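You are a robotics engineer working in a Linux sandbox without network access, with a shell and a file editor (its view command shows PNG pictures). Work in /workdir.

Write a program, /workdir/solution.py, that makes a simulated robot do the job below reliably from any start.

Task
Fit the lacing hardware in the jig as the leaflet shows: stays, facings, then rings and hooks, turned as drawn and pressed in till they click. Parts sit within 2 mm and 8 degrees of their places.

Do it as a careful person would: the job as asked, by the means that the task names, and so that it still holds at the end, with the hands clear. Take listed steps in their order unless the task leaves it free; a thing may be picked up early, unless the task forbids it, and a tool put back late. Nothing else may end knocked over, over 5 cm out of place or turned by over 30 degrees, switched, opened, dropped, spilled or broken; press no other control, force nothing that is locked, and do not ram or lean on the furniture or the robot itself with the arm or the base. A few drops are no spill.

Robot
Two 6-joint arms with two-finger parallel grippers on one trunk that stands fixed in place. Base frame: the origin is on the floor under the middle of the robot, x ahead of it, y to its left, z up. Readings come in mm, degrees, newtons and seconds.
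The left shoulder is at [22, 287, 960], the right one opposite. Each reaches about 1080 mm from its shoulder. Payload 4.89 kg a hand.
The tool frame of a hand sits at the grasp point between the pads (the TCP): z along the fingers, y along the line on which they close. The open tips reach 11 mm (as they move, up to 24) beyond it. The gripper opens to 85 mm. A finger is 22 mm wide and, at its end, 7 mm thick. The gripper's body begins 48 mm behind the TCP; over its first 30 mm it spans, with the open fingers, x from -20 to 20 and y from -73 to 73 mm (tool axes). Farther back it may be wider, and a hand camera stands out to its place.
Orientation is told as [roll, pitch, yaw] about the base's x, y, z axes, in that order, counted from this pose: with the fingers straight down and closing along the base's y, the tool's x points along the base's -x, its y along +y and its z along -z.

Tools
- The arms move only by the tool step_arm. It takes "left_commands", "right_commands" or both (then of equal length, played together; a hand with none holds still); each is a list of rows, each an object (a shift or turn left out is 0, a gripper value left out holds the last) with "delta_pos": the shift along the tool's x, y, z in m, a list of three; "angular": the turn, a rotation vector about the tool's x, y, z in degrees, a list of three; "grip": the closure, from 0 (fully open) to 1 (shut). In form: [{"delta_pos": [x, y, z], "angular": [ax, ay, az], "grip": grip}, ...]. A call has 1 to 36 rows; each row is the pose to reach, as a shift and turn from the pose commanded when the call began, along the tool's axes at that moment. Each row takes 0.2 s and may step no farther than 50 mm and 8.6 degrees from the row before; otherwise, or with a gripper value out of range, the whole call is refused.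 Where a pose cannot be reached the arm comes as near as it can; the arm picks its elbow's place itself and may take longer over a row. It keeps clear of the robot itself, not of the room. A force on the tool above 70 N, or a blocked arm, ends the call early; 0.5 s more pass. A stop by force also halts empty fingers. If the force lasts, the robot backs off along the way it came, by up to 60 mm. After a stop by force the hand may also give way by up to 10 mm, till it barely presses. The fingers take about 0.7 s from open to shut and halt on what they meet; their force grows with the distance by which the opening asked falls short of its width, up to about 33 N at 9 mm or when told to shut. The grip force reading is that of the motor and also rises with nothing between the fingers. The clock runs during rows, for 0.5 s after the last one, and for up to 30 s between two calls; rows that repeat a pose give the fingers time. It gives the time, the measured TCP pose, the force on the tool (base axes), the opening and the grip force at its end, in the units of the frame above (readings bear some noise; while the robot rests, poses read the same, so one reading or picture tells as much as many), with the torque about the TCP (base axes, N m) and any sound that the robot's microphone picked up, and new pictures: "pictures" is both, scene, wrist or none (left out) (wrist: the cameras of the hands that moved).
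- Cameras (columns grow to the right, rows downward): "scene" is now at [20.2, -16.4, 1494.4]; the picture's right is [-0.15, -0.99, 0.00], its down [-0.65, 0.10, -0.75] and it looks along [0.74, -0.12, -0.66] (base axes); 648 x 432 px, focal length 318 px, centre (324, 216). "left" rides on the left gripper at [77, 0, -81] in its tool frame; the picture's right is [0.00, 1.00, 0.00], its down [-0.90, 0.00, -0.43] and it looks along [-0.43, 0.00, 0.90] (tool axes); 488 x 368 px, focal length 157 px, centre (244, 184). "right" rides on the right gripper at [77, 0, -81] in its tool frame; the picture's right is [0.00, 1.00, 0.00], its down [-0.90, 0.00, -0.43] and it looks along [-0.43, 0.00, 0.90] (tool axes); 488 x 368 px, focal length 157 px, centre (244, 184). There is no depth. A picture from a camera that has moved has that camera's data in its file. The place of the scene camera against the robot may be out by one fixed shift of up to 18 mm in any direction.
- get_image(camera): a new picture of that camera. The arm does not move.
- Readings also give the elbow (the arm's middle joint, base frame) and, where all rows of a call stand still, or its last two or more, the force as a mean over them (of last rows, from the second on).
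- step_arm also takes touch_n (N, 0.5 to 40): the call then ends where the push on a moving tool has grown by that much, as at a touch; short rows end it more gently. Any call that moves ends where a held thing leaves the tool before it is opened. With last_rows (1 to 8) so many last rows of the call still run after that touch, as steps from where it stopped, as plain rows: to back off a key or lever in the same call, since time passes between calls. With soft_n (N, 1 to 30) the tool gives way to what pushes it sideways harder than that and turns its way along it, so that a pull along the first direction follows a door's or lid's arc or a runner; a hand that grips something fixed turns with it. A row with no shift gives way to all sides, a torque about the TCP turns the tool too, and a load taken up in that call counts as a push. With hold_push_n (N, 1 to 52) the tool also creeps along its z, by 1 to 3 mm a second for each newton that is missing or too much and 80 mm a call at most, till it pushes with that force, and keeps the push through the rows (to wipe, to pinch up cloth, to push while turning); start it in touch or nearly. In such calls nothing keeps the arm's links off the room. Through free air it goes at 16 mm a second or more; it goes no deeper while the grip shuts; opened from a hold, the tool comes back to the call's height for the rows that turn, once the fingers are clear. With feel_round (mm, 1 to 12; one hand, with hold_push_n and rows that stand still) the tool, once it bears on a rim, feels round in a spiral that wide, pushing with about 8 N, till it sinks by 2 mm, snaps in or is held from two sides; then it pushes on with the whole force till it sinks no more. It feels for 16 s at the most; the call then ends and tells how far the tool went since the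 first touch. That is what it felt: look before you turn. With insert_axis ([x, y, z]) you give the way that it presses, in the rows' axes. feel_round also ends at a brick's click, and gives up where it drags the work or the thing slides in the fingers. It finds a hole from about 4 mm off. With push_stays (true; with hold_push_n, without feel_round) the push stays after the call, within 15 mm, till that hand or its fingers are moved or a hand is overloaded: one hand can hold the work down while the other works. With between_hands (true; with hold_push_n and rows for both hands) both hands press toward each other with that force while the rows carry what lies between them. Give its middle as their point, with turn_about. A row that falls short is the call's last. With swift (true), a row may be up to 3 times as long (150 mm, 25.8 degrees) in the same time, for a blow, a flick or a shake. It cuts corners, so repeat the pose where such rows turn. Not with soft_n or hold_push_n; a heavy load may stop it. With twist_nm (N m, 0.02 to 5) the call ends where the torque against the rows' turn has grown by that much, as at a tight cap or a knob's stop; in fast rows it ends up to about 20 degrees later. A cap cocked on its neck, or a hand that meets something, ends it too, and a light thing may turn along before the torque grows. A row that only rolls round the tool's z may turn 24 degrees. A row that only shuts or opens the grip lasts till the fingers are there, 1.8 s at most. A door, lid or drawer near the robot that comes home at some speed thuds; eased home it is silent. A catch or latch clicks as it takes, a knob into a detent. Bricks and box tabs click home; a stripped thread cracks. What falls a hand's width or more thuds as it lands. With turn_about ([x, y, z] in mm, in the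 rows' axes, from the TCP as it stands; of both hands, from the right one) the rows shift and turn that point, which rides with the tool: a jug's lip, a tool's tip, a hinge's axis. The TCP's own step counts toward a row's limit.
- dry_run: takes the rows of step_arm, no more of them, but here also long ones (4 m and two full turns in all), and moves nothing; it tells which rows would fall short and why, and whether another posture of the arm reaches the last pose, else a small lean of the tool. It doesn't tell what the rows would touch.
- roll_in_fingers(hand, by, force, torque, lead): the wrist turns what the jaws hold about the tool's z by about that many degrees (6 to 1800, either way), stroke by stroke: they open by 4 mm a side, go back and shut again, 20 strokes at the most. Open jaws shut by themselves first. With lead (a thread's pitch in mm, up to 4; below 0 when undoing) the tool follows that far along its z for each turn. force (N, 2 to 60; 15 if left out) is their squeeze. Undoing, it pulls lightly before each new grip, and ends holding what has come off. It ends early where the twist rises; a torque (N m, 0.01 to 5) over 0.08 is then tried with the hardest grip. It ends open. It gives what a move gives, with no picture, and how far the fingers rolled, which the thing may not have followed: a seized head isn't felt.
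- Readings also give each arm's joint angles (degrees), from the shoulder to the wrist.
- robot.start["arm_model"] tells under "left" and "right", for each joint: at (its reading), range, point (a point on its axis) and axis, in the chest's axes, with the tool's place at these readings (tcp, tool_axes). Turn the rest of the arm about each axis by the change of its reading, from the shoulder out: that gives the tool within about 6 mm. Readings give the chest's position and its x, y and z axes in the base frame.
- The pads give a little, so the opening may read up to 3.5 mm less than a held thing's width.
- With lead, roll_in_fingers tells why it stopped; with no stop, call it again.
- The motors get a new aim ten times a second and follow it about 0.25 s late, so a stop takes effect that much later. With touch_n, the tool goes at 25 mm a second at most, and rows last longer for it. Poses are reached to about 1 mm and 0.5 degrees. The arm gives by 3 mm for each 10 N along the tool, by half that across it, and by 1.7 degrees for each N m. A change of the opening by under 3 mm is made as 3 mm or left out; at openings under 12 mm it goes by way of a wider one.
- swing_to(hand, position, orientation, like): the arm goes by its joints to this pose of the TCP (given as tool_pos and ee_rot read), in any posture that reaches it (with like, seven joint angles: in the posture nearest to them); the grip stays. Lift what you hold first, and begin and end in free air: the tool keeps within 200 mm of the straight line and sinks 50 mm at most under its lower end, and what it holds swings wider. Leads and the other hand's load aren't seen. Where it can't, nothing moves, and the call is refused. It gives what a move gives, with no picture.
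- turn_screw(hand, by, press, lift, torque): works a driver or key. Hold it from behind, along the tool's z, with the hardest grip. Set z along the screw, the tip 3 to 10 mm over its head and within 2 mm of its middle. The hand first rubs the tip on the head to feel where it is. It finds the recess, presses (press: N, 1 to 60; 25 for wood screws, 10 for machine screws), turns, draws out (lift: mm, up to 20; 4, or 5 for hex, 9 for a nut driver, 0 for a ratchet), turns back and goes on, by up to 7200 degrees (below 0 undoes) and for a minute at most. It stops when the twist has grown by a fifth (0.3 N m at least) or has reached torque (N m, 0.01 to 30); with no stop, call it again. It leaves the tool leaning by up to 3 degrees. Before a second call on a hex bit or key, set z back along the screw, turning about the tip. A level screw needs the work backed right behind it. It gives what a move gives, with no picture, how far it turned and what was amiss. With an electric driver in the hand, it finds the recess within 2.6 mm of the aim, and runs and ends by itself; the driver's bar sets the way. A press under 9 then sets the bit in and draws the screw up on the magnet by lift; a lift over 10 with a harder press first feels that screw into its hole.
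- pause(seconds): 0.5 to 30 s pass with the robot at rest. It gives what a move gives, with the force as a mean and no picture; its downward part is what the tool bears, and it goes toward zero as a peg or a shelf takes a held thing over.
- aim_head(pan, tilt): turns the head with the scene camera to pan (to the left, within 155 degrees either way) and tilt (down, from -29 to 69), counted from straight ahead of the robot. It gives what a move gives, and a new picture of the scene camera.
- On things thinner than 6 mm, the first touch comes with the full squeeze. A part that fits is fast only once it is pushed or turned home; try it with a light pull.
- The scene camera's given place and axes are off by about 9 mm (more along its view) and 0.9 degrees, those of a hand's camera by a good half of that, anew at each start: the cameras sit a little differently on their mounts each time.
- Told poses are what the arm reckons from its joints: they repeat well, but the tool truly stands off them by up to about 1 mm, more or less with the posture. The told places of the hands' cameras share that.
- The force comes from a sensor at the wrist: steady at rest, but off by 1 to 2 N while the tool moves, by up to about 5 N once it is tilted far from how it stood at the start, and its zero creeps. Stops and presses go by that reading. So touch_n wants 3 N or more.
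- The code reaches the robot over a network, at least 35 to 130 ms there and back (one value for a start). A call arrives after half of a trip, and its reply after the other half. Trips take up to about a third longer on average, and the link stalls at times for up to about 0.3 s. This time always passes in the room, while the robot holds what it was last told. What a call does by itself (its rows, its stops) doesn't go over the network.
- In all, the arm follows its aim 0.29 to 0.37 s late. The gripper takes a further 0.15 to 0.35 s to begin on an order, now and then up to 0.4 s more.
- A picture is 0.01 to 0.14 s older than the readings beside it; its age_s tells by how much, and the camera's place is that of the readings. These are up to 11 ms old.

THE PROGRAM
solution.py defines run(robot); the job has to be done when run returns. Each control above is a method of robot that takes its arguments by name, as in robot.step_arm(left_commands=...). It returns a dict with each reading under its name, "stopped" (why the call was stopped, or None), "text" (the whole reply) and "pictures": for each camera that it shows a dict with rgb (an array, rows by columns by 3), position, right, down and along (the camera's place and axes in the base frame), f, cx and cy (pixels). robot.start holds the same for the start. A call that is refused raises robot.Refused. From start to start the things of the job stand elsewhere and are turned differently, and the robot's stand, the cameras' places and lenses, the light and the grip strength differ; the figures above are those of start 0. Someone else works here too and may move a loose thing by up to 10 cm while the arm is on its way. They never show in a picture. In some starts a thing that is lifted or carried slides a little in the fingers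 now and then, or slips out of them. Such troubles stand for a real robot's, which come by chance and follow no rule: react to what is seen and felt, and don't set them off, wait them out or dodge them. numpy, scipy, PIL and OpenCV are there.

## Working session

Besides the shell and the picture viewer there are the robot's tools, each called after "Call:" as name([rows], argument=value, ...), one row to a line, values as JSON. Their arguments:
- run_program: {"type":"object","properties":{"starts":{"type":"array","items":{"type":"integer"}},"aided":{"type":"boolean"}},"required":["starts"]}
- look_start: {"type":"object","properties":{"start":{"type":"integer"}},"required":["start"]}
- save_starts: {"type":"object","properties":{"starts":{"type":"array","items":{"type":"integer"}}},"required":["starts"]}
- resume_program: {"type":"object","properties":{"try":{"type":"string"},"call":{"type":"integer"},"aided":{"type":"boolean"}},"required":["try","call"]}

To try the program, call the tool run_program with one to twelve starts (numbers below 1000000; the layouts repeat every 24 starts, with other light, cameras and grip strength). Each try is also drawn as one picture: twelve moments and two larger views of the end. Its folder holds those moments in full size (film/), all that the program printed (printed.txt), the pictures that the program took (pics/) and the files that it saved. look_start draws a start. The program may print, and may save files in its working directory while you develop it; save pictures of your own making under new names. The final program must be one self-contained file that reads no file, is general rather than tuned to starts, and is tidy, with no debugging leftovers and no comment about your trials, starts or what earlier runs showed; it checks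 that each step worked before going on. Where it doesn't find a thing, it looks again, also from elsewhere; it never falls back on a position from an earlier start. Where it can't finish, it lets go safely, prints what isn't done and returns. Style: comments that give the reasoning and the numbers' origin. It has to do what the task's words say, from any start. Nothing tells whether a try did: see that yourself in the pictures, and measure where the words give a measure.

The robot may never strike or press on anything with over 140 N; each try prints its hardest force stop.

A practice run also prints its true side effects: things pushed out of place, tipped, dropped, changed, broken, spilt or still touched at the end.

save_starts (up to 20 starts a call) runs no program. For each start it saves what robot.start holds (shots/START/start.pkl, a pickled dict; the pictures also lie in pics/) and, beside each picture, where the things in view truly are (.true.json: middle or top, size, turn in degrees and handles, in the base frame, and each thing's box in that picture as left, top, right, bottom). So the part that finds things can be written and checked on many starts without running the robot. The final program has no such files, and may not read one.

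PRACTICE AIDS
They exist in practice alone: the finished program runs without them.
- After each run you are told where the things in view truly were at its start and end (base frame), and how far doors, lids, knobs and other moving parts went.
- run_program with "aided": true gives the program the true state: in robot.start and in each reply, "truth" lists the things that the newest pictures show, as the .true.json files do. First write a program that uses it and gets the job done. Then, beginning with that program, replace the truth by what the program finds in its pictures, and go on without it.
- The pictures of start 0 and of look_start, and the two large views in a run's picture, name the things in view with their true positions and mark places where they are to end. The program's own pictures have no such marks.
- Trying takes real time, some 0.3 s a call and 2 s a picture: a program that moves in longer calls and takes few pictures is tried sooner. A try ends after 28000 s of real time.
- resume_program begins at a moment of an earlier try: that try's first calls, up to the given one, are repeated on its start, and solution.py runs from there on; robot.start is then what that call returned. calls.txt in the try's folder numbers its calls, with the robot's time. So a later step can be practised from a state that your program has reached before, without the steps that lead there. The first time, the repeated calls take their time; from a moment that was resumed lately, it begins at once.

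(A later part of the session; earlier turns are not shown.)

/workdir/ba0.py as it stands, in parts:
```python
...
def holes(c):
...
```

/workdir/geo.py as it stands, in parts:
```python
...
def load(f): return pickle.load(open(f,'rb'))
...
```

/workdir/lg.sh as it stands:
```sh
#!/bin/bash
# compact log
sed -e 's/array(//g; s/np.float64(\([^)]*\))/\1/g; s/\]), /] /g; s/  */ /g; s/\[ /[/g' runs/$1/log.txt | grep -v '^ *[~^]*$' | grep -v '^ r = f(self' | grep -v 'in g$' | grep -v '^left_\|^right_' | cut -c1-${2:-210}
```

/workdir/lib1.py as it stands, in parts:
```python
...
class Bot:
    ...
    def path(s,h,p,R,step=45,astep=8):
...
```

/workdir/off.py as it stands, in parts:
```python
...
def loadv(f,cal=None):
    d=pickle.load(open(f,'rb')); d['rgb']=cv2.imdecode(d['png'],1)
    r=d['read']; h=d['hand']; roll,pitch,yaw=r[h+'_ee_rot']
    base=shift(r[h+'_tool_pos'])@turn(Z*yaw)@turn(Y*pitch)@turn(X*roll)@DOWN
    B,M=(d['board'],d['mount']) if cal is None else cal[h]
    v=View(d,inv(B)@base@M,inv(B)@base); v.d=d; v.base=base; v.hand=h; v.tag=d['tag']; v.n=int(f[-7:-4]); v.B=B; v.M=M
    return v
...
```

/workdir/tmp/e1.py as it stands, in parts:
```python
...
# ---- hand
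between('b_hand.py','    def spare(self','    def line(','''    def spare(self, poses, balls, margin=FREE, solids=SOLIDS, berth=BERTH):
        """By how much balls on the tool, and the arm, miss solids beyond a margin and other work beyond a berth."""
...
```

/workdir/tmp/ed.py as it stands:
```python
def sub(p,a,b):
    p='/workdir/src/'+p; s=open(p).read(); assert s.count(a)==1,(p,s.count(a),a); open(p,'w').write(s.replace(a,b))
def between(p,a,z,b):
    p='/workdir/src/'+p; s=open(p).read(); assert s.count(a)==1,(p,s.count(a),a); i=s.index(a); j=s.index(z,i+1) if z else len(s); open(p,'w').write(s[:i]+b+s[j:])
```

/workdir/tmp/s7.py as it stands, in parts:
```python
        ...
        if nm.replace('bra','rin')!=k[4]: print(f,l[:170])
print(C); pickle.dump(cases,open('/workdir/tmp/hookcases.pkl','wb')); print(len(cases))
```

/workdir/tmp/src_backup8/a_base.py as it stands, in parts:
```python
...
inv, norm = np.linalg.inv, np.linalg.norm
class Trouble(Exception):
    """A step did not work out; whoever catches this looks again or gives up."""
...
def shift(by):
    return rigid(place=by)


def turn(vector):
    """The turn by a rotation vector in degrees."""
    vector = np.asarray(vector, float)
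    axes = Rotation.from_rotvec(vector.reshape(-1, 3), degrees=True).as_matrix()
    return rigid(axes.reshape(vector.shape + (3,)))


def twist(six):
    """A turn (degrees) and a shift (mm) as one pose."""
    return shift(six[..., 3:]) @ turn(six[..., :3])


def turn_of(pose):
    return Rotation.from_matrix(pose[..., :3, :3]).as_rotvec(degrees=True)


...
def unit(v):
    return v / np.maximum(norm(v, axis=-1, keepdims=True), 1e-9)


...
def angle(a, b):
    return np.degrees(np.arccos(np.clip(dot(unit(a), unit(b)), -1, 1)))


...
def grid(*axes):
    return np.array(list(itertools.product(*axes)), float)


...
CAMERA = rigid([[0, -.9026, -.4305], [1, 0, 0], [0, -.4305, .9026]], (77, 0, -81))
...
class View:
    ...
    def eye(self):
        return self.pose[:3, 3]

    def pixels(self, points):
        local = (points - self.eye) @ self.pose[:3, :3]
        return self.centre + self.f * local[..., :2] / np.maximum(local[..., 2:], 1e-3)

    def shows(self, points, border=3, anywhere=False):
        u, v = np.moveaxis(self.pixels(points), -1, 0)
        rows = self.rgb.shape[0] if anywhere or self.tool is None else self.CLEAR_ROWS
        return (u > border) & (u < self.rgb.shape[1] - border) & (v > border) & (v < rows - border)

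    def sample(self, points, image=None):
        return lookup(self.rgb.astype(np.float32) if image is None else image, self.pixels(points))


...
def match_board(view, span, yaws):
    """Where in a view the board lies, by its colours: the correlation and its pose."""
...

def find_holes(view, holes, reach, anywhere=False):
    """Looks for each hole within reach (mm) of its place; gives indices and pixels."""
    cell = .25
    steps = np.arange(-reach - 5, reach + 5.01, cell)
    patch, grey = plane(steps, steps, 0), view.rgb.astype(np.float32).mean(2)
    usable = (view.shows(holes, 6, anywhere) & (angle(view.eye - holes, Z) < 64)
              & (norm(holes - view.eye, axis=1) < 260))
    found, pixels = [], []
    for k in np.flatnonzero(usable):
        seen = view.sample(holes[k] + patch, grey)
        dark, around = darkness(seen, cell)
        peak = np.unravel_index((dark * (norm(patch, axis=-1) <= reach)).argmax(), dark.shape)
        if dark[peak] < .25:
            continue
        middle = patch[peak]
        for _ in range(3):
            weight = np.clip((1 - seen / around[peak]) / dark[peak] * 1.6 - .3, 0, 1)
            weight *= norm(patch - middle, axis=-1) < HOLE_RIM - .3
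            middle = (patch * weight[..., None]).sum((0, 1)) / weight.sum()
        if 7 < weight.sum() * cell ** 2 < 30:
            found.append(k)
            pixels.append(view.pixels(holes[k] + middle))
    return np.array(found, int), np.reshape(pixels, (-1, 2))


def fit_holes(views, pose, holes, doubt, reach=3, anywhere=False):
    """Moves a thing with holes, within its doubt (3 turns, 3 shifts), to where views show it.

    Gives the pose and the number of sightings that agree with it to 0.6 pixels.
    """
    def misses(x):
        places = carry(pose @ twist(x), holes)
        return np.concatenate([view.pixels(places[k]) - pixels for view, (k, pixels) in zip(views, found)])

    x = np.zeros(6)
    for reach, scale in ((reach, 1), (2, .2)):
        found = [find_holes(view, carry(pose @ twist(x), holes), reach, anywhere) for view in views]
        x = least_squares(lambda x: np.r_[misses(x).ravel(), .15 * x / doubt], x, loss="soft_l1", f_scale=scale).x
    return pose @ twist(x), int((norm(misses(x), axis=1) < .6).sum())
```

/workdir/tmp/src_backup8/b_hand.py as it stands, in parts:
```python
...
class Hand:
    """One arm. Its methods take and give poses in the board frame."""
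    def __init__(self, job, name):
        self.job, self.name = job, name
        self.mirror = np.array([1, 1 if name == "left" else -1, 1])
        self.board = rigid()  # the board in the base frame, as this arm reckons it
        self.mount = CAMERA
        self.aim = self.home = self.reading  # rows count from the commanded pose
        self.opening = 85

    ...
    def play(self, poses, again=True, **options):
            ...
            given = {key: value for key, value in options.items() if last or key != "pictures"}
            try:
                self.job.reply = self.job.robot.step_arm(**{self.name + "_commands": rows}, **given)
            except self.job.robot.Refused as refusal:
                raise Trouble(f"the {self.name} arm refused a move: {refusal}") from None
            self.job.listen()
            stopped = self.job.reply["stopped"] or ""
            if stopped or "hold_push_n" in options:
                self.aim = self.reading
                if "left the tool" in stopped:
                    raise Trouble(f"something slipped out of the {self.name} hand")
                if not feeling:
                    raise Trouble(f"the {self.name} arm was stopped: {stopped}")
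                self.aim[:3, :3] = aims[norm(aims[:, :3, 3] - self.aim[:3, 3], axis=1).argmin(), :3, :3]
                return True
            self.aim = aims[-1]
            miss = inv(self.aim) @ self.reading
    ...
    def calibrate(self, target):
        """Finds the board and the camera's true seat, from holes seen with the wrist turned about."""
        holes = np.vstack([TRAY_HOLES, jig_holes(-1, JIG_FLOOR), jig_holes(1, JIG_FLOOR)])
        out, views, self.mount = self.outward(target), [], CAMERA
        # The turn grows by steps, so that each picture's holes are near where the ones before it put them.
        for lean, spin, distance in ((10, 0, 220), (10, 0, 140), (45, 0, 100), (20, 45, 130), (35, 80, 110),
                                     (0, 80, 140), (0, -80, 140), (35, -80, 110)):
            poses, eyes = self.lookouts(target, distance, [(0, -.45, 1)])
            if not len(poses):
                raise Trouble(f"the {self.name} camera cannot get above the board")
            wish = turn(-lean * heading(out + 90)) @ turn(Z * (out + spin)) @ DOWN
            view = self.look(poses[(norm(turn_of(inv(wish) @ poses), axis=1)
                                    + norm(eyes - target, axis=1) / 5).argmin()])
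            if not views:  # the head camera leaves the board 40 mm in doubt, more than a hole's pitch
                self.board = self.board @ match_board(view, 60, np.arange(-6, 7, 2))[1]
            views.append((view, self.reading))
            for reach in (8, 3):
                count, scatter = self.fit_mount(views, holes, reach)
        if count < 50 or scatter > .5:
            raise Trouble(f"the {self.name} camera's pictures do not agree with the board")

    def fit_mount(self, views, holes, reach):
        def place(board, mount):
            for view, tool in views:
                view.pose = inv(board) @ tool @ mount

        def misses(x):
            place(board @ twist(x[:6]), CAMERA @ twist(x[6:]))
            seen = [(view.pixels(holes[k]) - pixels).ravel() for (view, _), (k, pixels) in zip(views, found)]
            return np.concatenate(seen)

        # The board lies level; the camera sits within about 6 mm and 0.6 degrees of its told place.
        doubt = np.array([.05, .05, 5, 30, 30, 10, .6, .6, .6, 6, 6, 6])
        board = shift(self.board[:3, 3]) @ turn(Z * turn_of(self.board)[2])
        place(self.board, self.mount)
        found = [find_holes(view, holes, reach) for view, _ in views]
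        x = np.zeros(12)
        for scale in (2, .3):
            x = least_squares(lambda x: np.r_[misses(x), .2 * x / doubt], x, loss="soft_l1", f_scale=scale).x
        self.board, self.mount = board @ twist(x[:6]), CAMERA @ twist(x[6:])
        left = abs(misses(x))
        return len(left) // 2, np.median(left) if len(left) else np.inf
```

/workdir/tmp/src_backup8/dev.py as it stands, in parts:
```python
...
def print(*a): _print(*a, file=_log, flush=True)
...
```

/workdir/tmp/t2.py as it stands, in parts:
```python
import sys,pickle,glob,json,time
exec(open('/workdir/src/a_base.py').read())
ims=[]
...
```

```bash
cd /workdir && ./lg.sh 032_start49 200 | sed -n '5,100p'
```

```text
[193 v41 c45] strip near stay [0. 0. -0.1] [8. 242.4 -8. 7.6 242.4 -8. ] [(-90.0, 0)]
[193 v41 c45] DO carry_strip left pick 0 width 27.6 opening 37.5 cost 4.3
[208 v41 c50] took 27.2 at [0.1 0.1 -0. ] ask 0 N 26.8
[209 v42 c51] held [0.3 0.1 0.3 -0.1 -0. 0.5]
[216 v43 c54] held [0.1 -0.1 -0.1 0. -0.1 -0. ]
[225 v43 c56] let go [-32.3 44.8 48.2] F [0.8, -0.7, 0.0] w 27.2 
[238 v45 c60] strip near stay [-0.1 0.3 -0.1] [-0. 0.3 0.5 -0.4 0.3 0.8] [(-90.0, 0)]
[246 v47 c62] strip far stay [0. 0. -0.] [-7.8 241.9 -8. -8. 241.9 -8. ] [(90.0, 0)]
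[246 v47 c62] DO carry_strip left pick 0 width 27.6 opening 37.5 cost 4.3
[270 v47 c68] took 27.2 at [-0.1 -0.4 0. ] ask 0 N 26.7
[270 v48 c69] held [0.2 0.2 -0.4 -0.3 -0.1 0.7]
[278 v49 c72] held [0.2 -0.1 0.1 -0. -0. 0. ]
[287 v49 c74] let go [32.7 44.1 48.4] F [-0.2, 0.1, 0.2] w 27.2 
[296 v51 c78] strip far stay [1.1 -6.1 -0.1] [0.7 -0.2 3.4 0.6 -0.1 1. ] [(90.0, 5)]
[321 v57 c85] ROUND [0. 0. 0. 0. 0. 0.] 16 bla [-122. 31.3 8.4] yaw 178 t89
[321 v57 c85] DO carry_strip left pick 6 width 27.6 opening 37.5 cost 94.3
trying again: something slipped out of the left hand
[340 v57 c90] let go [30.6 44. 50.5] F [-0.8, 0.6, 3.0] w 0.0 the held thing left the 
[349 v59 c94] strip far stay [0.1 -1.6 -0.2] [1.2 -0.3 0.4 0.6 -0.4 0.3] [(90.0, 0)]
[356 v61 c96] strip near facing [0. 0. -0.] [-39.7 242.2 -10. -39.8 242.2 -10. ] [(-90.0, 0)]
[356 v61 c96] DO carry_strip left pick 0 width 27.6 opening 37.5 cost 4.3
[371 v61 c101] took 27.2 at [-0.2 -0. -0.1] ask 0 N 27.2
[372 v62 c102] held [0.2 0.1 0.1 -0.1 -0.5 0.2]
[379 v63 c105] held [0.2 0. -0.1 -0. -0.1 -0.2]
[388 v63 c107] let go [-31.9 44.3 50.4] F [0.2, -0.2, 2.4] w 27.2 
[401 v65 c111] strip near facing [0.4 2.7 0.3] [0.4 -0.4 1.6 1.1 -0.4 0.8] [(-90.0, 1)]
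[409 v67 c113] strip far facing [0. 0. -0.1] [42.2 241.8 -10. 42. 241.8 -10. ] [(90.0, 0)]
[409 v67 c113] DO carry_strip left pick 0 width 27.6 opening 37.5 cost 4.3
[433 v67 c119] took 27.2 at [-0. 0.1 -0.1] ask 0 N 27.1
[434 v68 c120] held [-0.5 -0.1 0. -0.2 0.2 -0.2]
[441 v69 c123] held [0.9 0.1 0.1 0. -0.3 0.1]
[450 v69 c125] let go [32.4 44.3 50.4] F [1.2, -1.1, 2.8] w 27.2 
[459 v71 c129] strip far facing [0.5 -0.3 0.4] [-0.4 0.1 1.9 0.8 0.2 0.6] [(90.0, 1)]
[484 v77 c136] ROUND [-0. -0. 0.2 -1. -0. -0. ] 16 bla [-123.1 30.8 8.4] yaw 178 t89
[484 v77 c136] DO carry_strip left pick 1 width 28.1 opening 38.1 cost 8.2
trying again: something slipped out of the left hand
[504 v77 c142] let go [31.5 31.7 63.7] F [0.2, -0.5, -0.1] w 0.0 the held thing left the 
[512 v79 c146] strip far facing [-0.2 2. -0.7] [1.5 0.5 0.5 -0.5 0.4 0.8] [(89.0, 0)]
[536 v85 c153] ROUND [0. 0. 0. 0. 0. 0.] 16 bla [-123.1 30.8 8.4] yaw 178 t89
[536 v85 c153] DO carry_strip left pick 2 width 28.8 opening 38.8 cost 14.2
[555 v85 c159] took 28.5 at [-0.2 -0.2 0.1] ask 0 N 27.1
[556 v86 c160] held [0.3 -0. 0.1 -0.1 -0.4 1.3]
[560 v87 c163] held [-0.2 -0.1 0. -0.1 0.1 0. ]
[569 v87 c165] let go [33.2 20.3 49.7] F [0.8, -0.6, 3.2] w 28.5 
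[578 v89 c169] strip far facing [0.3 -1.9 -0.7] [1.8 0. 1.6 -0.1 -0.1 0.9] [(89.0, 1)]
[603 v95 c176] ROUND [0. 0. 0. 0. 0. 0.] 16 bla [-123.1 30.8 8.4] yaw 178 t89
[603 v95 c176] DO carry_strip left pick 2 width 28.8 opening 38.8 cost 14.2
[624 v95 c182] took 28.5 at [-0.2 0.1 0.4] ask 0 N 26.6
[624 v96 c183] held [0.4 0. 0.4 -0.1 -0.8 0.6]
[629 v97 c186] held [-0.1 0. 0.1 -0. 0. 0. ]
[638 v97 c188] let go [32.9 20.4 49.7] F [1.2, -1.6, 3.6] w 28.5 
[647 v99 c192] strip far facing [-0.3 0.6 -0.2] [0.2 -0.5 0.7 -0.5 -0.6 1.5] [(90.0, 1)]
[647 v99 c192] SEAT 0 ring
[662 v101 c195] inspect [-66. -273. 18.2] -> rin [-66.1 -273.4 18.2] yaw -90 t0 HOLE (2, 1.27) [('bra', [-65.3, -272.9, 18.6] -90.0, 0)]
[662 v101 c195] DO shift_part right pick 0 width 11.8 kind 0 cost 32.6 opening 19.8 pitch 0 lean 0 sink 9 aimed 1 hole 0
[678 v101 c201] took 12.0 at [0.5 -0.1 -0.2] ask 8.0 N 10.6
[681 v101 c202] hover rin [-66.2 -163.4 36.3] yaw -75 t0 [('bra', [-64.5, -162.9, 36.5] -75.0, 0)]
[685 v101 c203] let go [-77.7 -166.6 43.8] F [0.1, 0.6, 0.8] w 12.0 the force on the tool ch 
[696 v103 c207] inspect [-20.8 -164.8 18.2] -> rin [-20.8 -165. 18.2] yaw -90 t0 HOLE (2, 2.05) [('bra', [-20.5, -164.8, 18.5] -90.0, 0)]
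[696 v103 c207] DO shift_part right pick 0 width 11.8 kind 0 cost 55.2 opening 19.8 pitch 0 lean 0 sink 9 aimed 1 hole 1
[711 v103 c213] took 12.0 at [-0.1 -0.2 -0.1] ask 8.0 N 12.0
[716 v103 c214] hover rin [-73.5 -195.1 35.9] yaw 15 t0 [('bra', [-73.5, -194.9, 36.6] 15.0, 0)]
[720 v103 c215] let go [-70.3 -206.8 43.8] F [-0.7, 0.1, 0.8] w 12.0 
[729 v105 c219] inspect [-66.1 -163.4 18.2] -> rin [-65.6 -163.1 18.2] yaw -76 t0 HOLE (2, 2.19) [('bra', [-64.5, -162.9, 18.5] -75.0, 0)]
[729 v105 c219] DO fit_part left pick 0 width 28.7 kind 1 cost 45.6 opening 36.7 lean 0
[753 v105 c226] took 28.8 at [-0.1 0.4 0.2] ask 24.8 N 10.1
[765 v105 c228] hover rin [26. 83.9 44.3] yaw 90 t0 [('bra', [25.5, 84.3, 44.4] 91.0, 0)]
[771 v105 c231] press (22,) [25.7 83.9 53. ] F [-3.3, 0.8, 21.1] w 28.5 
[771 v105 c231] let go [25.7 83.9 53. ] F [-3.3, 0.8, 21.1] w 28.5 
MISS left [24.9 83.9 63.1] [25.5 84. 75.1] [-0.4 0.1 -0.1] [752.3 105.5 89.9 -78.5] [11.9, 59.9, 0.0, 46.2, 106.1, 89.8, -78.6]
[783 v107 c236] inspect [24.9 84. 28.2] -> rin [25.7 84.6 30.5] yaw 91 t2 (2, 1.64) [('bra', [24.5, 84.3, 30.4] 90.0, 0)]
[795 v107 c240] press (30,) [36.9 83.6 58. ] F [-6.8, 1.2, 30.2] w 0.0 {'heard': 'snap'}
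[798 v107 c242] PRESSED 30 True
[798 v107 c242] SEAT 1 ring
[813 v109 c245] inspect [-73.6 -195.1 18.2] -> rin [-73.6 -195.2 18.2] yaw 15 t0 HOLE (2, 2.11) [('bra', [-73.5, -194.9, 18.6] 15.0, 0)]
[813 v109 c245] DO fit_part right pick 0 width 11.8 kind 0 cost 30.6 opening 19.8 lean 0
[835 v109 c252] took 12.0 at [0. 0. -0.3] ask 8.0 N 9.2
[850 v109 c254] hover rin [-24.2 83.9 44.3] yaw -90 t0 [('bra', [-24. , 84.2, 44.3] -90.0, 0)]
[856 v109 c257] press (22,) [-38.4 84.5 55. ] F [-4.6, -2.0, 21.4] w 12.0 
[856 v109 c257] let go [-38.4 84.5 55. ] F [-4.6, -2.0, 21.4] w 12.0 
[861 v109 c260] SEAT 2 ring
[870 v111 c262] inspect [-19.9 -298. 16.3] -> rin [-20. -298. 16.3] yaw 32 t5 (2, 1.33) [('bra', [-20.3, -297.8, 16.6] 31.0, 3)]
[870 v111 c262] DO shift_part right pick 9 width 11.8 kind 0 cost 38.4 opening 16.3 pitch -5 lean 0.7 sink 7.8 aimed 1 hole 0
[885 v111 c268] took 12.0 at [-0.2 0.2 0.1] ask 8.0 N 11.0
[889 v111 c269] hover rin [-76.8 -160.4 36. ] yaw 45 t1 [('bra', [-76.5, -159.9, 37.5] 44.0, 5)]
[893 v111 c270] let go [-67.9 -169.9 44.5] F [-0.5, 1.3, 0.3] w 12.0 
[902 v113 c274] inspect [-76.4 -160.6 19.3] -> rin [-76.3 -161.1 18.2] yaw 46 t0 HOLE (2, 1.91) [('bra', [-76.6, -160.9, 18.5] 45.0, 0)]
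[902 v113 c274] DO fit_part left pick 0 width 11.8 kind 0 cost 27.8 opening 19.8 lean 0
[924 v113 c281] took 12.0 at [-0.2 0.1 -0. ] ask 8.0 N 11.5
[930 v113 c282] hover rin [25.2 60.1 44.2] yaw 90 t0 [('bra', [23.6, 60.2, 44.3] 90.0, 1)]
[936 v113 c285] press (22,) [37.2 59.9 54.2] F [-0.7, 0.4, 20.1] w 12.0 
[936 v113 c285] let go [37.2 59.9 54.2] F [-0.7, 0.4, 20.1] w 12.0 
MISS left [36.2 59.8 64.5] [37.2 59.9 76.4] [0.3 -0.3 -0. ] [773.3 101. 89.8 13. ] [13.4, 63.8, 0.0, 38.0, 101.6, 90.0, 13.1]
[947 v115 c290] inspect [24.9 60. 28.2] -> rin [24.5 59.7 30.4] yaw 92 t3 (2, 1.45) [('bra', [23.6, 60.3, 30.3] 90.0, 0)]
[959 v115 c294] press (30,) [37.1 59.8 58. ] F [-3.3, 1.4, 30.2] w 0.0 {'heard': 'snap'}
[962 v115 c296] PRESSED 30 True
```

```bash
cd /workdir && ./lg.sh 032_start54 190 | awk '/SEAT 10/{p=1} p' | grep -v 'hover\|press (22\|ROUND' | cut -c1-190 | head -120
```

```text
[1365 v121 c443] SEAT 10 silver hook
[1373 v123 c445] inspect [-28. -201.5 19.4] -> sil [-27.7 -201.5 19.4] yaw 83 t0 HOLE (2, 1.21) [('sil', [-27.2, -201.2, 18.7] 83.0, 0)]
[1373 v123 c445] DO fit_part right pick 0 width 16.8 kind 0 cost 22 opening 24.8 lean 0
[1389 v123 c451] took 16.8 at [-0.1 -0.1 0.1] ask 12.8 N 21.5
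[1399 v123 c455] let go [32.4 -36. 53.6] F [-3.9, -2.2, 19.2] w 16.8 {'heard': 'snap'}
[1404 v123 c458] SEAT 11 silver hook
[1411 v125 c460] inspect [14.2 -135.8 14.2] -> sil [15.2 -136. 14.2] yaw -83 t100 (2, 1.98) [('sil', [14.8, -136.2, 13.7] -83.0, 100)]
[1411 v125 c460] DO shift_part right pick 23 width 16.8 kind 0 cost 109.8 opening 21.3 pitch 10 lean 67.6 sink -1.1 aimed 0 hole 10
[1429 v125 c466] took 16.8 at [-0.1 -0.1 -0.3] ask 12.8 N 21.2
trying again: something slipped out of the right hand
[1432 v125 c467] let go [22.8 -192.5 57.6] F [0.3, 0.5, -1.2] w 10.7 the held thing left the 
[1464 v133 c477] inspect [0.3 -192.8 25.4] -> sil [0.5 -192.6 24.1] yaw -8 t112 (2, 1.23) [('sil', [0.7, -192.9, 24.7] -23.0, 108)]
[1464 v133 c477] DO shift_part right pick 6 width 16.8 kind 0 cost 70 opening 24.8 pitch -80 lean 31.7 sink 5 aimed 1 hole 1
[1481 v133 c483] took 17.7 at [-0.1 0.2 -0. ] ask 13.7 N 17.5
trying again: something slipped out of the right hand
[1485 v133 c484] let go [-86.8 -197.2 49.5] F [5.0, -6.5, 0.9] w 12.5 the held thing left the 
[1517 v141 c494] inspect [-57.5 -205.9 25.2] -> sil [-57.6 -206.2 25.2] yaw -29 t110 (2, 1.49) [('sil', [-57.2, -206.1, 24.8] -22.0, 108)]
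[1517 v141 c494] DO shift_part right pick 8 width 16.8 kind 0 cost 58.9 opening 24.8 pitch -80 lean 22.2 sink 6.5 aimed 1 hole 1
[1532 v141 c500] took 17.1 at [-0.3 -0. -0.1] ask 13.1 N 21.8
[1540 v141 c502] let go [-89. -197.1 35.9] F [5.1, -6.5, 1.6] w 17.1 the force on the tool ch 
[1550 v143 c506] inspect [-69. -201.9 21.3] -> sil [-72.7 -201.6 19.4] yaw 172 t0 HOLE (2, 1.28) [('sil', [-72.3, -201.1, 18.8] 173.0, 0)]
[1550 v143 c506] DO fit_part right pick 0 width 16.8 kind 0 cost 22 opening 24.8 lean 0
[1571 v143 c513] took 17.1 at [-0. 0.5 -0.2] ask 13.1 N 17.7
[1592 v143 c518] let go [-31.7 -35.8 53.9] F [-4.6, -2.8, 20.0] w 16.8 {'heard': 'snap'}
[1597 v143 c521] SEAT 12 silver hook
[1613 v145 c524] inspect [102.5 13.7 10.6] -> sil [103.2 13.4 9.5] yaw -85 t95 (2, 1.22) [('sil', [103.2, 13.6, 9. ] -87.0, 94)]
[1613 v145 c524] DO shift_part left pick 0 width 11.7 kind 3 cost 77.8 opening 19.7 pitch -80 lean 15.8 sink 6.4 aimed 1 hole 2
[1630 v145 c530] took 12.5 at [0.2 -0.1 0.2] ask 8.5 N 17.7
[1638 v145 c532] let go [-88.3 -241.1 39.3] F [3.8, -1.2, 0.8] w 12.5 the force on the tool ch 
[1648 v147 c536] inspect [-70. -235.7 21.7] -> sil [-72.7 -237.1 19.4] yaw -77 t0 HOLE (2, 1.27) [('sil', [-72.7, -236.5, 18.7] -75.0, 0)]
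[1648 v147 c536] DO fit_part left pick 0 width 16.8 kind 0 cost 22 opening 24.8 lean 0
[1664 v147 c542] took 16.8 at [-0.2 0.1 -0.3] ask 12.8 N 17.8
trying again: something slipped out of the left hand
[1666 v147 c543] let go [-47.2 -194.9 61.3] F [-0.7, 0.6, -0.1] w 11.3 the held thing left the 
[1704 v156 c554] inspect [-47.3 -194.9 27. ] -> None (3, 1.12) []
[1723 v159 c557] inspect [-53.1 -214.1 26. ] -> sil [-53.2 -213.9 26.1] yaw -32 t51 (3, 1.19) [('sil', [-52.8, -213.7, 25.8] -31.0, 48)]
[1723 v159 c557] DO shift_part left pick 45 width 12 kind 1 cost 33.6 opening 20 pitch -5 lean 0.5 sink 6.5 aimed 1 hole 9
[1748 v159 c564] took 11.9 at [0.1 0.1 0.1] ask 7.9 N 21.9
[1754 v159 c566] let go [12.9 -203.4 48.3] F [-0.6, 1.0, 0.1] w 11.9 the force on the tool ch 
[1772 v161 c571] inspect [18.2 -200.9 21.9] -> sil [18.9 -200.7 19.4] yaw -64 t0 HOLE (2, 1.27) [('sil', [19.6, -200.9, 18.7] -63.0, 0)]
[1772 v161 c571] DO fit_part right pick 0 width 16.8 kind 0 cost 22 opening 24.8 lean 0
[1788 v161 c577] took 16.8 at [-0.2 -0.1 -0. ] ask 12.8 N 21.5
trying again: something slipped out of the right hand
[1794 v161 c578] let go [34.3 -60.9 70.2] F [0.4, -0.3, -1.4] w 10.7 the held thing left the 
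[1839 v171 c590] inspect [34.3 -60.9 36. ] -> sil [38.5 -75.8 36. ] yaw 73 t49 (4, 1.78) [('sil', [38.5, -75.8, 35.6] 74.0, 48)]
[1849 v173 c592] inspect [38.5 -75.8 36. ] -> sil [38.3 -75.9 36.3] yaw 74 t49 (2, 1.23) [('sil', [38.5, -75.8, 35.6] 74.0, 48)]
[1849 v173 c592] DO shift_part right pick 5 width 12 kind 1 cost 35.6 opening 20 pitch 50 lean 1.5 sink 3.1 aimed 1 hole 10
[1864 v173 c598] took 11.9 at [-0.2 0.4 0. ] ask 7.9 N 21.4
[1871 v173 c600] let go [22.7 -245.5 43. ] F [-1.7, -1.1, -1.9] w 11.9 
[1899 v181 c610] inspect [18. -237.1 25.3] -> sil [17.9 -236.9 19.4] yaw 33 t0 HOLE (2, 1.36) [('sil', [17.9, -236.9, 18.7] 32.0, 0)]
[1899 v181 c610] DO fit_part right pick 0 width 16.8 kind 0 cost 22.4 opening 24.8 lean 0
[1914 v181 c616] took 16.8 at [-0.1 0.1 -0.2] ask 12.8 N 18.0
[1925 v181 c620] let go [34.8 -60.3 54.2] F [-5.1, -2.9, 20.4] w 16.8 {'heard': 'snap'}
[1930 v181 c623] SEAT 13 silver hook
[1950 v184 c627] inspect [124.2 -52.4 6.6] -> None (2, 0) []
[1994 v192 c636] inspect [75. -381.7 6.2] -> sil [75. -381.9 6.2] yaw -79 t109 (2, 1.47) [('sil', [74.3, -381.7, 5.8] -68.0, 108)]
[1994 v192 c636] DO shift_part right pick 8 width 16.8 kind 0 cost 59.8 opening 24.8 pitch -80 lean 21.5 sink 6.7 aimed 1 hole 3
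[2013 v192 c642] took 17.1 at [-0.2 -0. 0.3] ask 13.1 N 21.2
[2022 v192 c644] let go [-88.5 -268.9 41. ] F [5.4, -6.9, 1.7] w 17.1 the force on the tool ch 
[2039 v195 c649] inspect [-69.1 -273.6 21.1] -> None (3, 0) []
[2078 v203 c658] inspect [141.2 -119.2 5.2] -> sil [140.3 -117.8 5.6] yaw 56 t106 (2, 1.55) [('sil', [140.6, -119. , 5.6] 55.0, 108)]
[2078 v203 c658] DO shift_part right pick 38 width 16.8 kind 0 cost 93.1 opening 24.8 pitch -10 lean 58.3 sink 0.2 aimed 0 hole 6
[2102 v203 c665] took 16.8 at [0. 0.1 0. ] ask 12.8 N 20.9
[2109 v203 c667] let go [-17.6 -231.6 44.8] F [0.3, 0.1, -0.7] w 16.8 
[2118 v205 c671] inspect [-27. -237. 24.5] -> sil [-32. -239.2 24.7] yaw 26 t108 (2, 1.56) [('sil', [-32.3, -239.1, 24.8] 29.0, 108)]
[2118 v205 c671] DO shift_part right pick 8 width 16.8 kind 0 cost 60.2 opening 24.8 pitch -80 lean 21 sink 6.8 aimed 1 hole 1
[2133 v205 c677] took 16.8 at [-0.2 -0.1 -0.3] ask 12.8 N 21.2
[2143 v205 c679] let go [-88.9 -196.5 36. ] F [4.4, -6.7, 1.8] w 16.8 the force on the tool ch 
[2177 v213 c689] inspect [-69.1 -201.6 21.1] -> sil [-71.7 -201.3 19.4] yaw -22 t0 HOLE (2, 1.22) []
[2177 v213 c689] DO fit_part right pick 0 width 16.8 kind 0 cost 24.2 opening 24.8 lean 0
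[2192 v213 c695] took 16.8 at [0. 0.1 0.1] ask 12.8 N 21.3
[2202 v213 c699] let go [-34.7 -60.2 53.3] F [-4.7, -2.8, 20.1] w 16.8 {'heard': 'snap'}
[2207 v213 c702] SEAT 14 silver hook
[2225 v215 c705] inspect [-107.6 -193. 10.2] -> sil [-107. -193.3 10.1] yaw -101 t172 (2, 1.26) [('sil', [-107.4, -193.1, 9.8] -101.0, 178)]
[2225 v215 c705] DO shift_part right pick 60 width 12 kind 1 cost 117.9 opening 20 pitch -30 lean 94.1 sink -9.4 aimed 0 hole 6
[2240 v215 c711] took 11.9 at [-0. 0. -0.] ask 7.9 N 21.5
[2247 v215 c713] let go [-14.1 -240. 45.3] F [-0.8, -0.6, -1.3] w 11.9 
[2262 v217 c718] inspect [-27. -237. 29.2] -> sil [-30.1 -235.9 27.1] yaw -98 t109 (2, 1.43) [('sil', [-30.3, -236.1, 27.7] -99.0, 112)]
[2262 v217 c718] DO shift_part right pick 15 width 12 kind 1 cost 55.2 opening 20 pitch -80 lean 14.3 sink 4.7 aimed 1 hole 2
[2279 v217 c724] took 11.9 at [-0.1 -0.4 -0.2] ask 7.9 N 21.3
[2292 v217 c727] let go [-90.3 -237. 34.2] F [2.8, -6.8, 0.9] w 11.9 
[2301 v219 c731] inspect [-70.1 -237. 23.5] -> sil [-72.9 -236.8 19.4] yaw 89 t0 HOLE (2, 1.24) [('sil', [-73.3, -237.1, 18.8] 90.0, 0)]
[2301 v219 c731] DO fit_part right pick 0 width 16.8 kind 0 cost 47 opening 24.8 lean 0
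trying again: the fingers shut on 14.5 mm, not 16.8
[2315 v219 c736] let go [-73.2 -236.5 44.8] F [-1.0, 0.3, 1.4] w 14.5 
[2342 v227 c746] inspect [-57.3 -274.5 25.4] -> sil [-57.6 -274.3 24.4] yaw 133 t109 (2, 1.31) [('sil', [-57.3, -274.1, 24.8] 164.0, 108)]
[2342 v227 c746] DO shift_part right pick 10 width 16.8 kind 0 cost 69.7 opening 24.8 pitch -80 lean 28.8 sink 5.7 aimed 1 hole 1
[2361 v227 c752] took 17.7 at [0.3 -0.1 0.2] ask 13.7 N 21.0
[2369 v227 c754] let go [-87.4 -196.7 35.4] F [4.3, -6.3, 1.3] w 17.1 
[2379 v229 c758] inspect [-68.1 -201.9 21.7] -> sil [-69.8 -202. 23.8] yaw -26 t29 (2, 1.31) []
[2379 v229 c758] DO shift_part right pick 23 width 16.8 kind 0 cost 28.5 opening 24.8 pitch -5 lean 0.8 sink 6.3 aimed 1 hole 8
[2394 v229 c764] took 17.1 at [-0.1 0.2 -0.1] ask 13.1 N 21.4
[2401 v229 c766] let go [8.5 -162.1 43.8] F [0.5, 0.3, 0.6] w 17.1 the force on the tool ch 
[2430 v237 c776] inspect [18.2 -164.9 22.1] -> sil [17.9 -164.9 19.4] yaw -14 t0 HOLE (2, 1.19) [('sil', [17.6, -165.1, 18.7] -16.0, 0)]
[2430 v237 c776] DO fit_part right pick 0 width 16.8 kind 0 cost 26.8 opening 24.8 lean 0
[2445 v237 c782] took 17.1 at [0.1 -0.1 -0.1] ask 13.1 N 17.7
[2456 v237 c786] let go [39.5 -84.3 53.9] F [-5.6, -2.8, 20.5] w 16.8 {'heard': 'snap'}
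[2461 v237 c789] SEAT 15 silver hook
[2467 v239 c791] inspect [-72.9 -236.8 19.4] -> sil [-71.7 -237.1 19.4] yaw 87 t0 HOLE (2, 1.18) [('sil', [-72.3, -237.1, 18.8] 89.0, 0)]
[2467 v239 c791] DO push right pick 0 cost 49.4
[2497 v241 c798] inspect [-71.7 -237.1 19.4] -> sil [-73.1 -237. 19.4] yaw 89 t0 HOLE (2, 1.19) [('sil', [-73.3, -237.1, 18.8] 89.0, 0)]
[2497 v241 c798] DO shift_part right pick 0 width 12 kind 1 cost 31.6 opening 20 pitch 0 lean 0 sink 9 aimed 1 hole 6
[2519 v241 c805] took 11.9 at [-0.2 -0.2 0.2] ask 7.9 N 21.6
[2525 v241 c807] let go [-31.8 -235.9 43.3] F [0.0, 0.6, -0.5] w 11.9 
[2540 v243 c812] inspect [-27.1 -237. 19.4] -> sil [-27.2 -237. 19.4] yaw 76 t0 HOLE (2, 1.21) [('sil', [-27.3, -237.1, 18.7] 75.0, 0)]
[2540 v243 c812] DO fit_part right pick 0 width 16.8 kind 0 cost 22 opening 24.8 lean 0
[2556 v243 c818] took 16.8 at [-0. -0. -0.1] ask 12.8 N 21.4
trying again: something slipped out of the right hand
[2560 v243 c819] let go [-35.2 -125.8 67.2] F [0.2, 0.4, -1.1] w 12.8 the held thing left the 
[2589 v251 c829] inspect [-38.7 -169.9 28.6] -> sil [-39. -169.8 28.9] yaw -7 t175 (2, 1.21) [('sil', [-39.4, -170.1, 27.7] -7.0, 180)]
[2589 v251 c829] DO shift_part right pick 15 width 16.8 kind 0 cost 108.7 opening 24.8 pitch 65 lean 96.7 sink -6.3 aimed 0 hole 6
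[2604 v251 c835] took 17.1 at [-0.2 0. -0.1] ask 13.1 N 21.5
[2614 v251 c837] let go [-30.8 -251.5 38.9] F [-1.2, -2.8, -1.8] w 17.1 
[2626 v253 c841] inspect [-27. -237. 25.5] -> sil [-26.1 -235.9 23.7] yaw -113 t109 (2, 1.3) [('sil', [-26.3, -235.1, 24.7] -108.0, 108)]
[2626 v253 c841] DO shift_part right pick 8 width 16.8 kind 0 cost 64.8 opening 24.8 pitch -80 lean 21.8 sink 6.7 aimed 1 hole 2
[2642 v253 c847] took 17.1 at [0. -0.2 -0.1] ask 13.1 N 21.2
[2650 v253 c849] let go [-90.1 -237.3 40.9] F [4.1, -6.1, 1.2] w 17.1 the force on the tool ch 
[2697 v263 c862] inspect [-68.9 -236.9 21.1] -> sil [-55.6 -234.7 24.9] yaw 172 t110 (4, 1.54) [('sil', [-54.7, -234.4, 24.8] 173.0, 108)]
[2697 v263 c862] DO shift_part left pick 0 width 16.8 kind 0 cost 90.6 opening 24.8 pitch 80 lean 30.2 sink 5.5 aimed 1 hole 2
[2718 v263 c868] took 16.8 at [0.1 -0.3 0.2] ask 12.8 N 21.4
```

```bash
cd /workdir && cat tmp/ed.py && cat > tmp/edit1.py <<'E'
import sys; sys.path.insert(0,'/workdir/tmp')
from ed import *
sub('a_base.py','''def fit_holes(views, pose, holes, doubt, reach=3, anywhere=False):''','''def line_up(view, holes):
    """Shifts a view's camera, by up to 18 mm each way, to where the holes fall on the darkest spots."""
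    grey = np.log(view.rgb.astype(np.float32).mean(2) + 12)
    dark = (cv2.GaussianBlur(grey, (0, 0), 5) - cv2.GaussianBlur(grey, (0, 0), 1.5)).clip(0, .3)
    steps = grid(*[np.arange(-18, 19, 1.5)] * 3)
    points = holes - steps[:, None]
    view.pose = shift(steps[(view.sample(points, dark) * view.shows(points)).sum(1).argmax()]) @ view.pose


def fit_holes(views, pose, holes, doubt, reach=3):''')
sub('a_base.py',"holes), reach, anywhere) for view","holes), reach) for view")
sub('a_base.py',"def find_holes(view, holes, reach, anywhere=False):","def find_holes(view, holes, reach):")
sub('a_base.py',"""    usable = (view.shows(holes, 6, anywhere) & (angle(view.eye - holes, Z) < 64)
              & (norm(holes - view.eye, axis=1) < 260))""","""    usable = view.shows(holes, 6) & (angle(view.eye - holes, Z) < 64) & (norm(holes - view.eye, axis=1) < 260)""")
sub('b_hand.py',"self.aim = self.home = self.reading","self.aim = self.reading")
sub('b_hand.py','''        # The turn grows by steps, so that each picture's holes are near where the ones before it put them.
''','')
between('b_hand.py','''            if not views:  # the head camera''','''    def fit_mount''','''            if not views:  # the head camera leaves the board 40 mm in doubt, more than a hole's pitch
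                move = match_board(view, 60, np.arange(-6, 7, 2))[1]
                self.board, view.pose = self.board @ move, inv(move) @ view.pose
            line_up(view, holes)
            views.append((view, self.reading))
            for reach in (6, 3):
                counts = self.fit_mount(views, holes, reach)
        if sorted(counts)[1] < 5:  # a false fit explains only the first pictures; a true one all, or all but one
            raise Trouble(f"the {self.name} camera's pictures do not agree with the board")

''')
between('b_hand.py','''    def fit_mount''',None,'''    def fit_mount(self, views, holes, reach):
        """Fits board and mount to the holes that views show; gives how many in each agree to within a pixel."""
        def misses(x):
            for view, tool in views:
                view.pose = inv(board @ twist(x[:6])) @ tool @ CAMERA @ twist(x[6:])
            return [view.pixels(holes[k]) - pixels for (view, _), (k, pixels) in zip(views, found)]

        # The board lies level; the camera sits within about 6 mm and 0.6 degrees of its told place.
        doubt = np.array([.05, .05, 5, 30, 30, 10, .6, .6, .6, 6, 6, 6])
        board = shift(self.board[:3, 3]) @ turn(Z * turn_of(self.board)[2])
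        found = [find_holes(view, holes, reach) for view, _ in views]
        x = np.zeros(12)
        for scale in (2, .3):
            x = least_squares(lambda x: np.r_[np.vstack(misses(x)).ravel(), .2 * x / doubt], x,
                              loss="soft_l1", f_scale=scale).x
        self.board, self.mount = board @ twist(x[:6]), CAMERA @ twist(x[6:])
        return [(norm(miss, axis=1) < 1).sum() for miss in misses(x)]
''')
E
grep -n "anywhere\|\.home" src/*.py
```

```text
def sub(p,a,b):
    p='/workdir/src/'+p; s=open(p).read(); assert s.count(a)==1,(p,s.count(a),a); open(p,'w').write(s.replace(a,b))
def between(p,a,z,b):
    p='/workdir/src/'+p; s=open(p).read(); assert s.count(a)==1,(p,s.count(a),a); i=s.index(a); j=s.index(z,i+1) if z else len(s); open(p,'w').write(s[:i]+b+s[j:])
src/a_base.py:255:    def shows(self, points, border=3, anywhere=False):
src/a_base.py:257:        rows = self.rgb.shape[0] if anywhere or self.tool is None else self.CLEAR_ROWS
src/a_base.py:314:def find_holes(view, holes, reach, anywhere=False):
src/a_base.py:319:    usable = (view.shows(holes, 6, anywhere) & (angle(view.eye - holes, Z) < 64)
src/a_base.py:339:def fit_holes(views, pose, holes, doubt, reach=3, anywhere=False):
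src/a_base.py:350:        found = [find_holes(view, carry(pose @ twist(x), holes), reach, anywhere) for view in views]
src/b_hand.py:17:        self.aim = self.home = self.reading  # rows count from the commanded pose
src/c_parts.py:83:        self.edges = pairs(edges * view.shows(points, 1, anywhere=True) * (1 - cv2.dilate(taken, None)))
src/d_strip.py:59:        shown = np.mean([view.shows(carry(pose, self.rim), anywhere=True) for view in views])
src/y_job.py:332:        """Finds a strip where it was last, or else anywhere on the bench."""
```

```bash
cd /workdir && python3 tmp/edit1.py && cat > tmp/cal2.py <<'E'
from off import *
import os
part=int(sys.argv[1]); big=float(sys.argv[2])
rng=np.random.default_rng(part+int(big))
C0=CAMERA.copy()
class J: pass
runs=sorted(glob.glob('/workdir/runs/02[69]_*/cal.pkl')+glob.glob('/workdir/runs/032_*/cal.pkl'))
for f in runs[part::2]:
    run=f.split('/')[-2]
    st=pickle.load(open(f,'rb')); cal={h['name']:(h['board'],h['mount']) for h in st['hands']}
    vs=[loadv(f) for f in sorted(glob.glob(f'/workdir/runs/{run}/v[0-9]*.pkl'))[:24]]
    for name in ('right','left'):
        mine=[v for v in vs if v.hand==name][:8]
        B,M=cal[name]
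        # put the nominal camera at a set distance from the true one
        CAMERA = C0 if not big or run=='032_start55' else shift(unit(rng.normal(size=3))*big)@M@turn(rng.normal(size=3)*.5)
        globals()['CAMERA']=CAMERA
        j=J(); j.reply=mine[0].d['read']; h=Hand(j,name); h.board=mine[0].B.copy(); it=iter(mine)
        def look(pose):
            v=next(it); j.reply=dict(v.d['read'],pictures={name:v.d}); return h.view()
        h.look=look; h.lookouts=lambda *a:(np.eye(4)[None],np.zeros((1,3)))
        last=[]; fm=h.fit_mount
        def fit(*a): last[:]=fm(*a); return list(last)
        h.fit_mount=fit
        t=time.time()
        try: h.calibrate(np.zeros(3)); ok='ok '
        except Trouble: ok='BAD'
        d=inv(B)@h.board; m=inv(M)@h.mount
        print(run,name,ok,np.array(last),'dB',d[:3,3],'dM',m[:3,3],'M',(inv(C0)@h.mount)[:3,3],round(time.time()-t,1),flush=True)
E
export PYTHONPATH=$PYTHONPATH:.; export OMP_NUM_THREADS=1; (python3 tmp/cal2.py 0 0 > tmp/a.txt & python3 tmp/cal2.py 1 0 > tmp/b.txt; wait); cat tmp/a.txt tmp/b.txt | tr -s ' ' | cut -c1-170
```

```text
026_start25 right ok [15 21 5 8 11 8 10 9] dB [ 0. 0. -0.] dM [-0. -0. 0.] M [-0.24 -1.95 -6.27] 4.6
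026_start25 left ok [15 17 12 18 15 13 13 13] dB [-0. -0. -0.] dM [-0. -0. 0.] M [-4.18 2.85 -4.58] 5.2
026_start28 right ok [14 20 7 7 10 7 9 8] dB [-0. -0. 0.] dM [ 0. -0. -0.] M [1.11 4.49 1.31] 4.5
026_start28 left ok [15 15 11 17 14 13 13 14] dB [ 0. -0. -0.] dM [-0. -0. 0.] M [ 0.5 -3.7 1.37] 4.6
026_start31 right ok [13 20 7 7 11 7 8 9] dB [0.08 0.02 0.11] dM [-0.09 0.02 -0. ] M [4.31 1.85 3.58] 4.0
026_start31 left ok [16 15 11 18 14 13 13 13] dB [ 0. -0. -0.] dM [ 0. -0. 0.] M [-1.14 0.43 5.04] 4.3
026_start34 right ok [16 21 7 9 11 8 9 9] dB [-0. -0. 0.] dM [-0. 0. -0.] M [-5.48 -3.15 5.69] 4.7
026_start34 left ok [15 16 10 19 16 13 13 14] dB [ 0. -0. -0.] dM [-0. -0. 0.] M [ 1.73 -0.99 -8.43] 5.2
029_start25 right ok [15 21 5 8 11 8 10 9] dB [-0. -0. -0.] dM [ 0. 0. -0.] M [-0.25 -1.69 -6.68] 4.6
029_start25 left ok [15 17 12 18 15 13 13 13] dB [-0. -0. 0.] dM [-0. 0. -0.] M [-4.16 3.09 -4.49] 4.7
029_start27 right ok [16 21 7 10 12 8 10 10] dB [-0. -0. 0.] dM [ 0. 0. -0.] M [-1.79 4.05 7.99] 4.8
029_start27 left ok [15 16 11 19 16 13 13 14] dB [ 0. 0. -0.] dM [-0. -0. 0.] M [-3.85 2.7 3.13] 5.0
029_start29 right ok [13 23 7 8 12 8 9 14] dB [-0. -0. 0.] dM [ 0. 0. -0.] M [ 3.64 6.14 -5.4 ] 4.9
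029_start29 left ok [16 16 11 18 14 13 13 14] dB [-0. 0. -0.] dM [-0. -0. 0.] M [ 1.34 -1.77 6.59] 4.5
029_start32 right ok [11 19 7 9 11 9 9 10] dB [ 0.02 -0.01 -0.01] dM [-0.01 -0.04 0.01] M [ 5.31 -0.3 1.23] 3.9
029_start32 left ok [15 19 11 17 15 13 12 13] dB [-0. -0. -0.] dM [-0. -0. 0.] M [ 1.1 -3.02 -10.28] 4.9
029_start35 right ok [13 18 6 7 10 9 9 9] dB [ 0. 0. -0.] dM [ 0. -0. 0.] M [-2.01 0.94 -6.93] 4.8
029_start35 left ok [15 17 12 17 15 13 13 13] dB [-0. -0. 0.] dM [ 0. 0. -0.] M [-1.06 2.52 -5.03] 5.0
032_start49 right ok [18 21 7 8 11 8 10 9] dB [ 0. 0. -0.] dM [-0. -0. 0.] M [-1.55 -3.29 6.28] 4.6
032_start49 left ok [15 17 10 17 15 13 13 13] dB [-0. -0. 0.] dM [ 0. 0. -0.] M [ 0.25 -1.79 -10. ] 4.7
032_start52 right ok [ 9 20 4 7 10 7 9 8] dB [0. 0. 0.] dM [-0. -0. 0.] M [ 1.82 -4.65 -9.44] 4.5
032_start52 left ok [16 15 11 17 14 13 13 14] dB [-0. -0. 0.] dM [ 0. -0. -0.] M [-1.92 1.26 2.94] 4.7
032_start54 right ok [14 19 5 7 11 8 9 10] dB [-0. -0. 0.] dM [ 0. 0. -0.] M [ 0.02 -3.33 -2.03] 4.2
032_start54 left ok [15 17 12 18 15 13 13 13] dB [ 0. -0. -0.] dM [ 0. -0. 0.] M [ 3.91 1.33 -3.17] 5.0
032_start56 right ok [14 19 4 9 11 9 8 11] dB [-0. -0. 0.] dM [-0. 0. -0.] M [-3.49 -4.31 -4.73] 5.2
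032_start56 left ok [16 18 12 17 13 13 12 13] dB [ 0. 0. -0.] dM [ 0. -0. -0.] M [-1.05 -1.34 7.89] 5.2
032_start59 right ok [15 18 6 7 11 9 9 9] dB [-0. -0. -0.] dM [ 0. -0. 0.] M [-1.19 -4.01 2.66] 4.0
032_start59 left ok [14 17 10 16 15 13 13 13] dB [-0. -0. -0.] dM [-0. 0. 0.] M [ -0.4 2.78 -10.1 ] 3.5
026_start26 right ok [12 17 5 6 11 7 8 9] dB [-0. 0. 0.] dM [-0. 0. -0.] M [ 2.51 3.43 -2.87] 4.6
026_start26 left ok [14 17 10 17 15 13 13 13] dB [-0. -0. 0.] dM [ 0. 0. -0.] M [-0.48 -0.67 -9.81] 4.9
026_start29 right ok [13 23 7 8 12 8 9 14] dB [-0. -0. -0.] dM [ 0. -0. -0.] M [ 3.66 6.38 -5.31] 4.5
026_start29 left ok [16 16 11 18 14 13 13 14] dB [-0. -0. 0.] dM [-0. -0. -0.] M [ 0.97 -1.98 6.42] 4.6
026_start32 right ok [11 19 7 9 11 9 9 10] dB [-0.03 -0.01 -0.01] dM [0.01 0.02 0. ] M [ 5.33 -0.24 0.78] 4.5
026_start32 left ok [15 19 11 17 15 13 12 13] dB [ 0. -0. 0.] dM [-0. 0. -0.] M [ 0.93 -3.04 -9.97] 4.8
026_start35 right ok [12 18 6 7 10 9 9 9] dB [ 0. -0. 0.] dM [ 0. -0. -0.] M [-2.37 1.17 -7.13] 4.4
026_start35 left ok [15 17 12 17 15 13 13 13] dB [ 0. -0. -0.] dM [0. 0. 0.] M [-0.87 2.43 -5.22] 4.7
029_start26 right ok [12 17 5 6 11 7 8 9] dB [-0.03 -0. -0.01] dM [-0.01 0. 0.01] M [ 2.73 3.42 -2.83] 4.1
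029_start26 left ok [14 17 10 17 15 13 13 13] dB [-0. 0. 0.] dM [ 0. 0. -0.] M [-0.4 -0.62 -9.88] 4.7
029_start28 right ok [14 20 6 8 10 7 9 8] dB [0. 0. 0.] dM [ 0. 0. -0.] M [1.02 4.39 1.35] 5.0
029_start28 left ok [15 15 11 17 14 13 13 14] dB [-0. 0. 0.] dM [ 0. -0. -0.] M [ 0.53 -3.34 1.32] 5.0
029_start31 right ok [13 20 7 8 11 7 7 9] dB [ 0.01 0. -0.01] dM [-0.01 -0.01 0. ] M [4.53 2.08 3.58] 5.3
029_start31 left ok [16 16 11 18 14 13 13 14] dB [-0. 0. 0.] dM [-0. 0. -0.] M [-1.16 0.32 5.2 ] 4.9
029_start34 right ok [16 21 7 9 11 8 9 9] dB [-0. -0. 0.] dM [-0. -0. -0.] M [-5.46 -3.15 5.59] 5.1
029_start34 left ok [15 16 10 19 16 13 13 14] dB [ 0. -0. -0.] dM [-0. -0. 0.] M [ 1.57 -1.15 -8.58] 4.7
032_start48 right ok [16 22 6 10 10 8 9 9] dB [0. 0. 0.] dM [-0. 0. -0.] M [ 1.29 -3.32 -2.94] 4.7
032_start48 left ok [15 16 10 19 14 13 13 14] dB [ 0. -0. -0.] dM [-0. -0. 0.] M [ 5.29 -2.3 0.15] 5.4
032_start50 right ok [14 17 6 6 11 7 7 9] dB [0.01 0. 0. ] dM [ 0. -0. -0.] M [-2.14 1.94 1.26] 4.8
032_start50 left ok [15 17 12 17 15 13 13 13] dB [ 0. -0. -0.] dM [-0. -0. 0.] M [-3.09 -4. -6.01] 4.9
032_start53 right ok [15 23 8 8 11 8 9 9] dB [0. 0. 0.] dM [0. 0. 0.] M [ 0.12 0.66 -2.83] 4.5
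032_start53 left ok [16 16 11 18 14 13 13 11] dB [ 0. 0. -0.] dM [-0. -0. 0.] M [ 1.35 -4.68 10.44] 4.7
032_start55 right ok [16 21 8 7 11 8 9 10] dB [21.71 18.24 -1.6 ] dM [10.8 17.34 18.55] M [-0.69 1.76 13.04] 5.4
032_start55 left ok [15 15 11 18 15 13 13 13] dB [ 0. 0. -0.] dM [-0. 0. 0.] M [-2.87 0.79 2.16] 5.1
032_start57 right ok [17 23 10 9 11 9 10 10] dB [-0. -0. 0.] dM [-0. 0. 0.] M [0.51 6.07 4.34] 5.3
032_start57 left ok [14 17 11 18 15 13 13 14] dB [-0. 0. -0.] dM [-0. -0. -0.] M [-0.05 0.39 -3.44] 5.0
```

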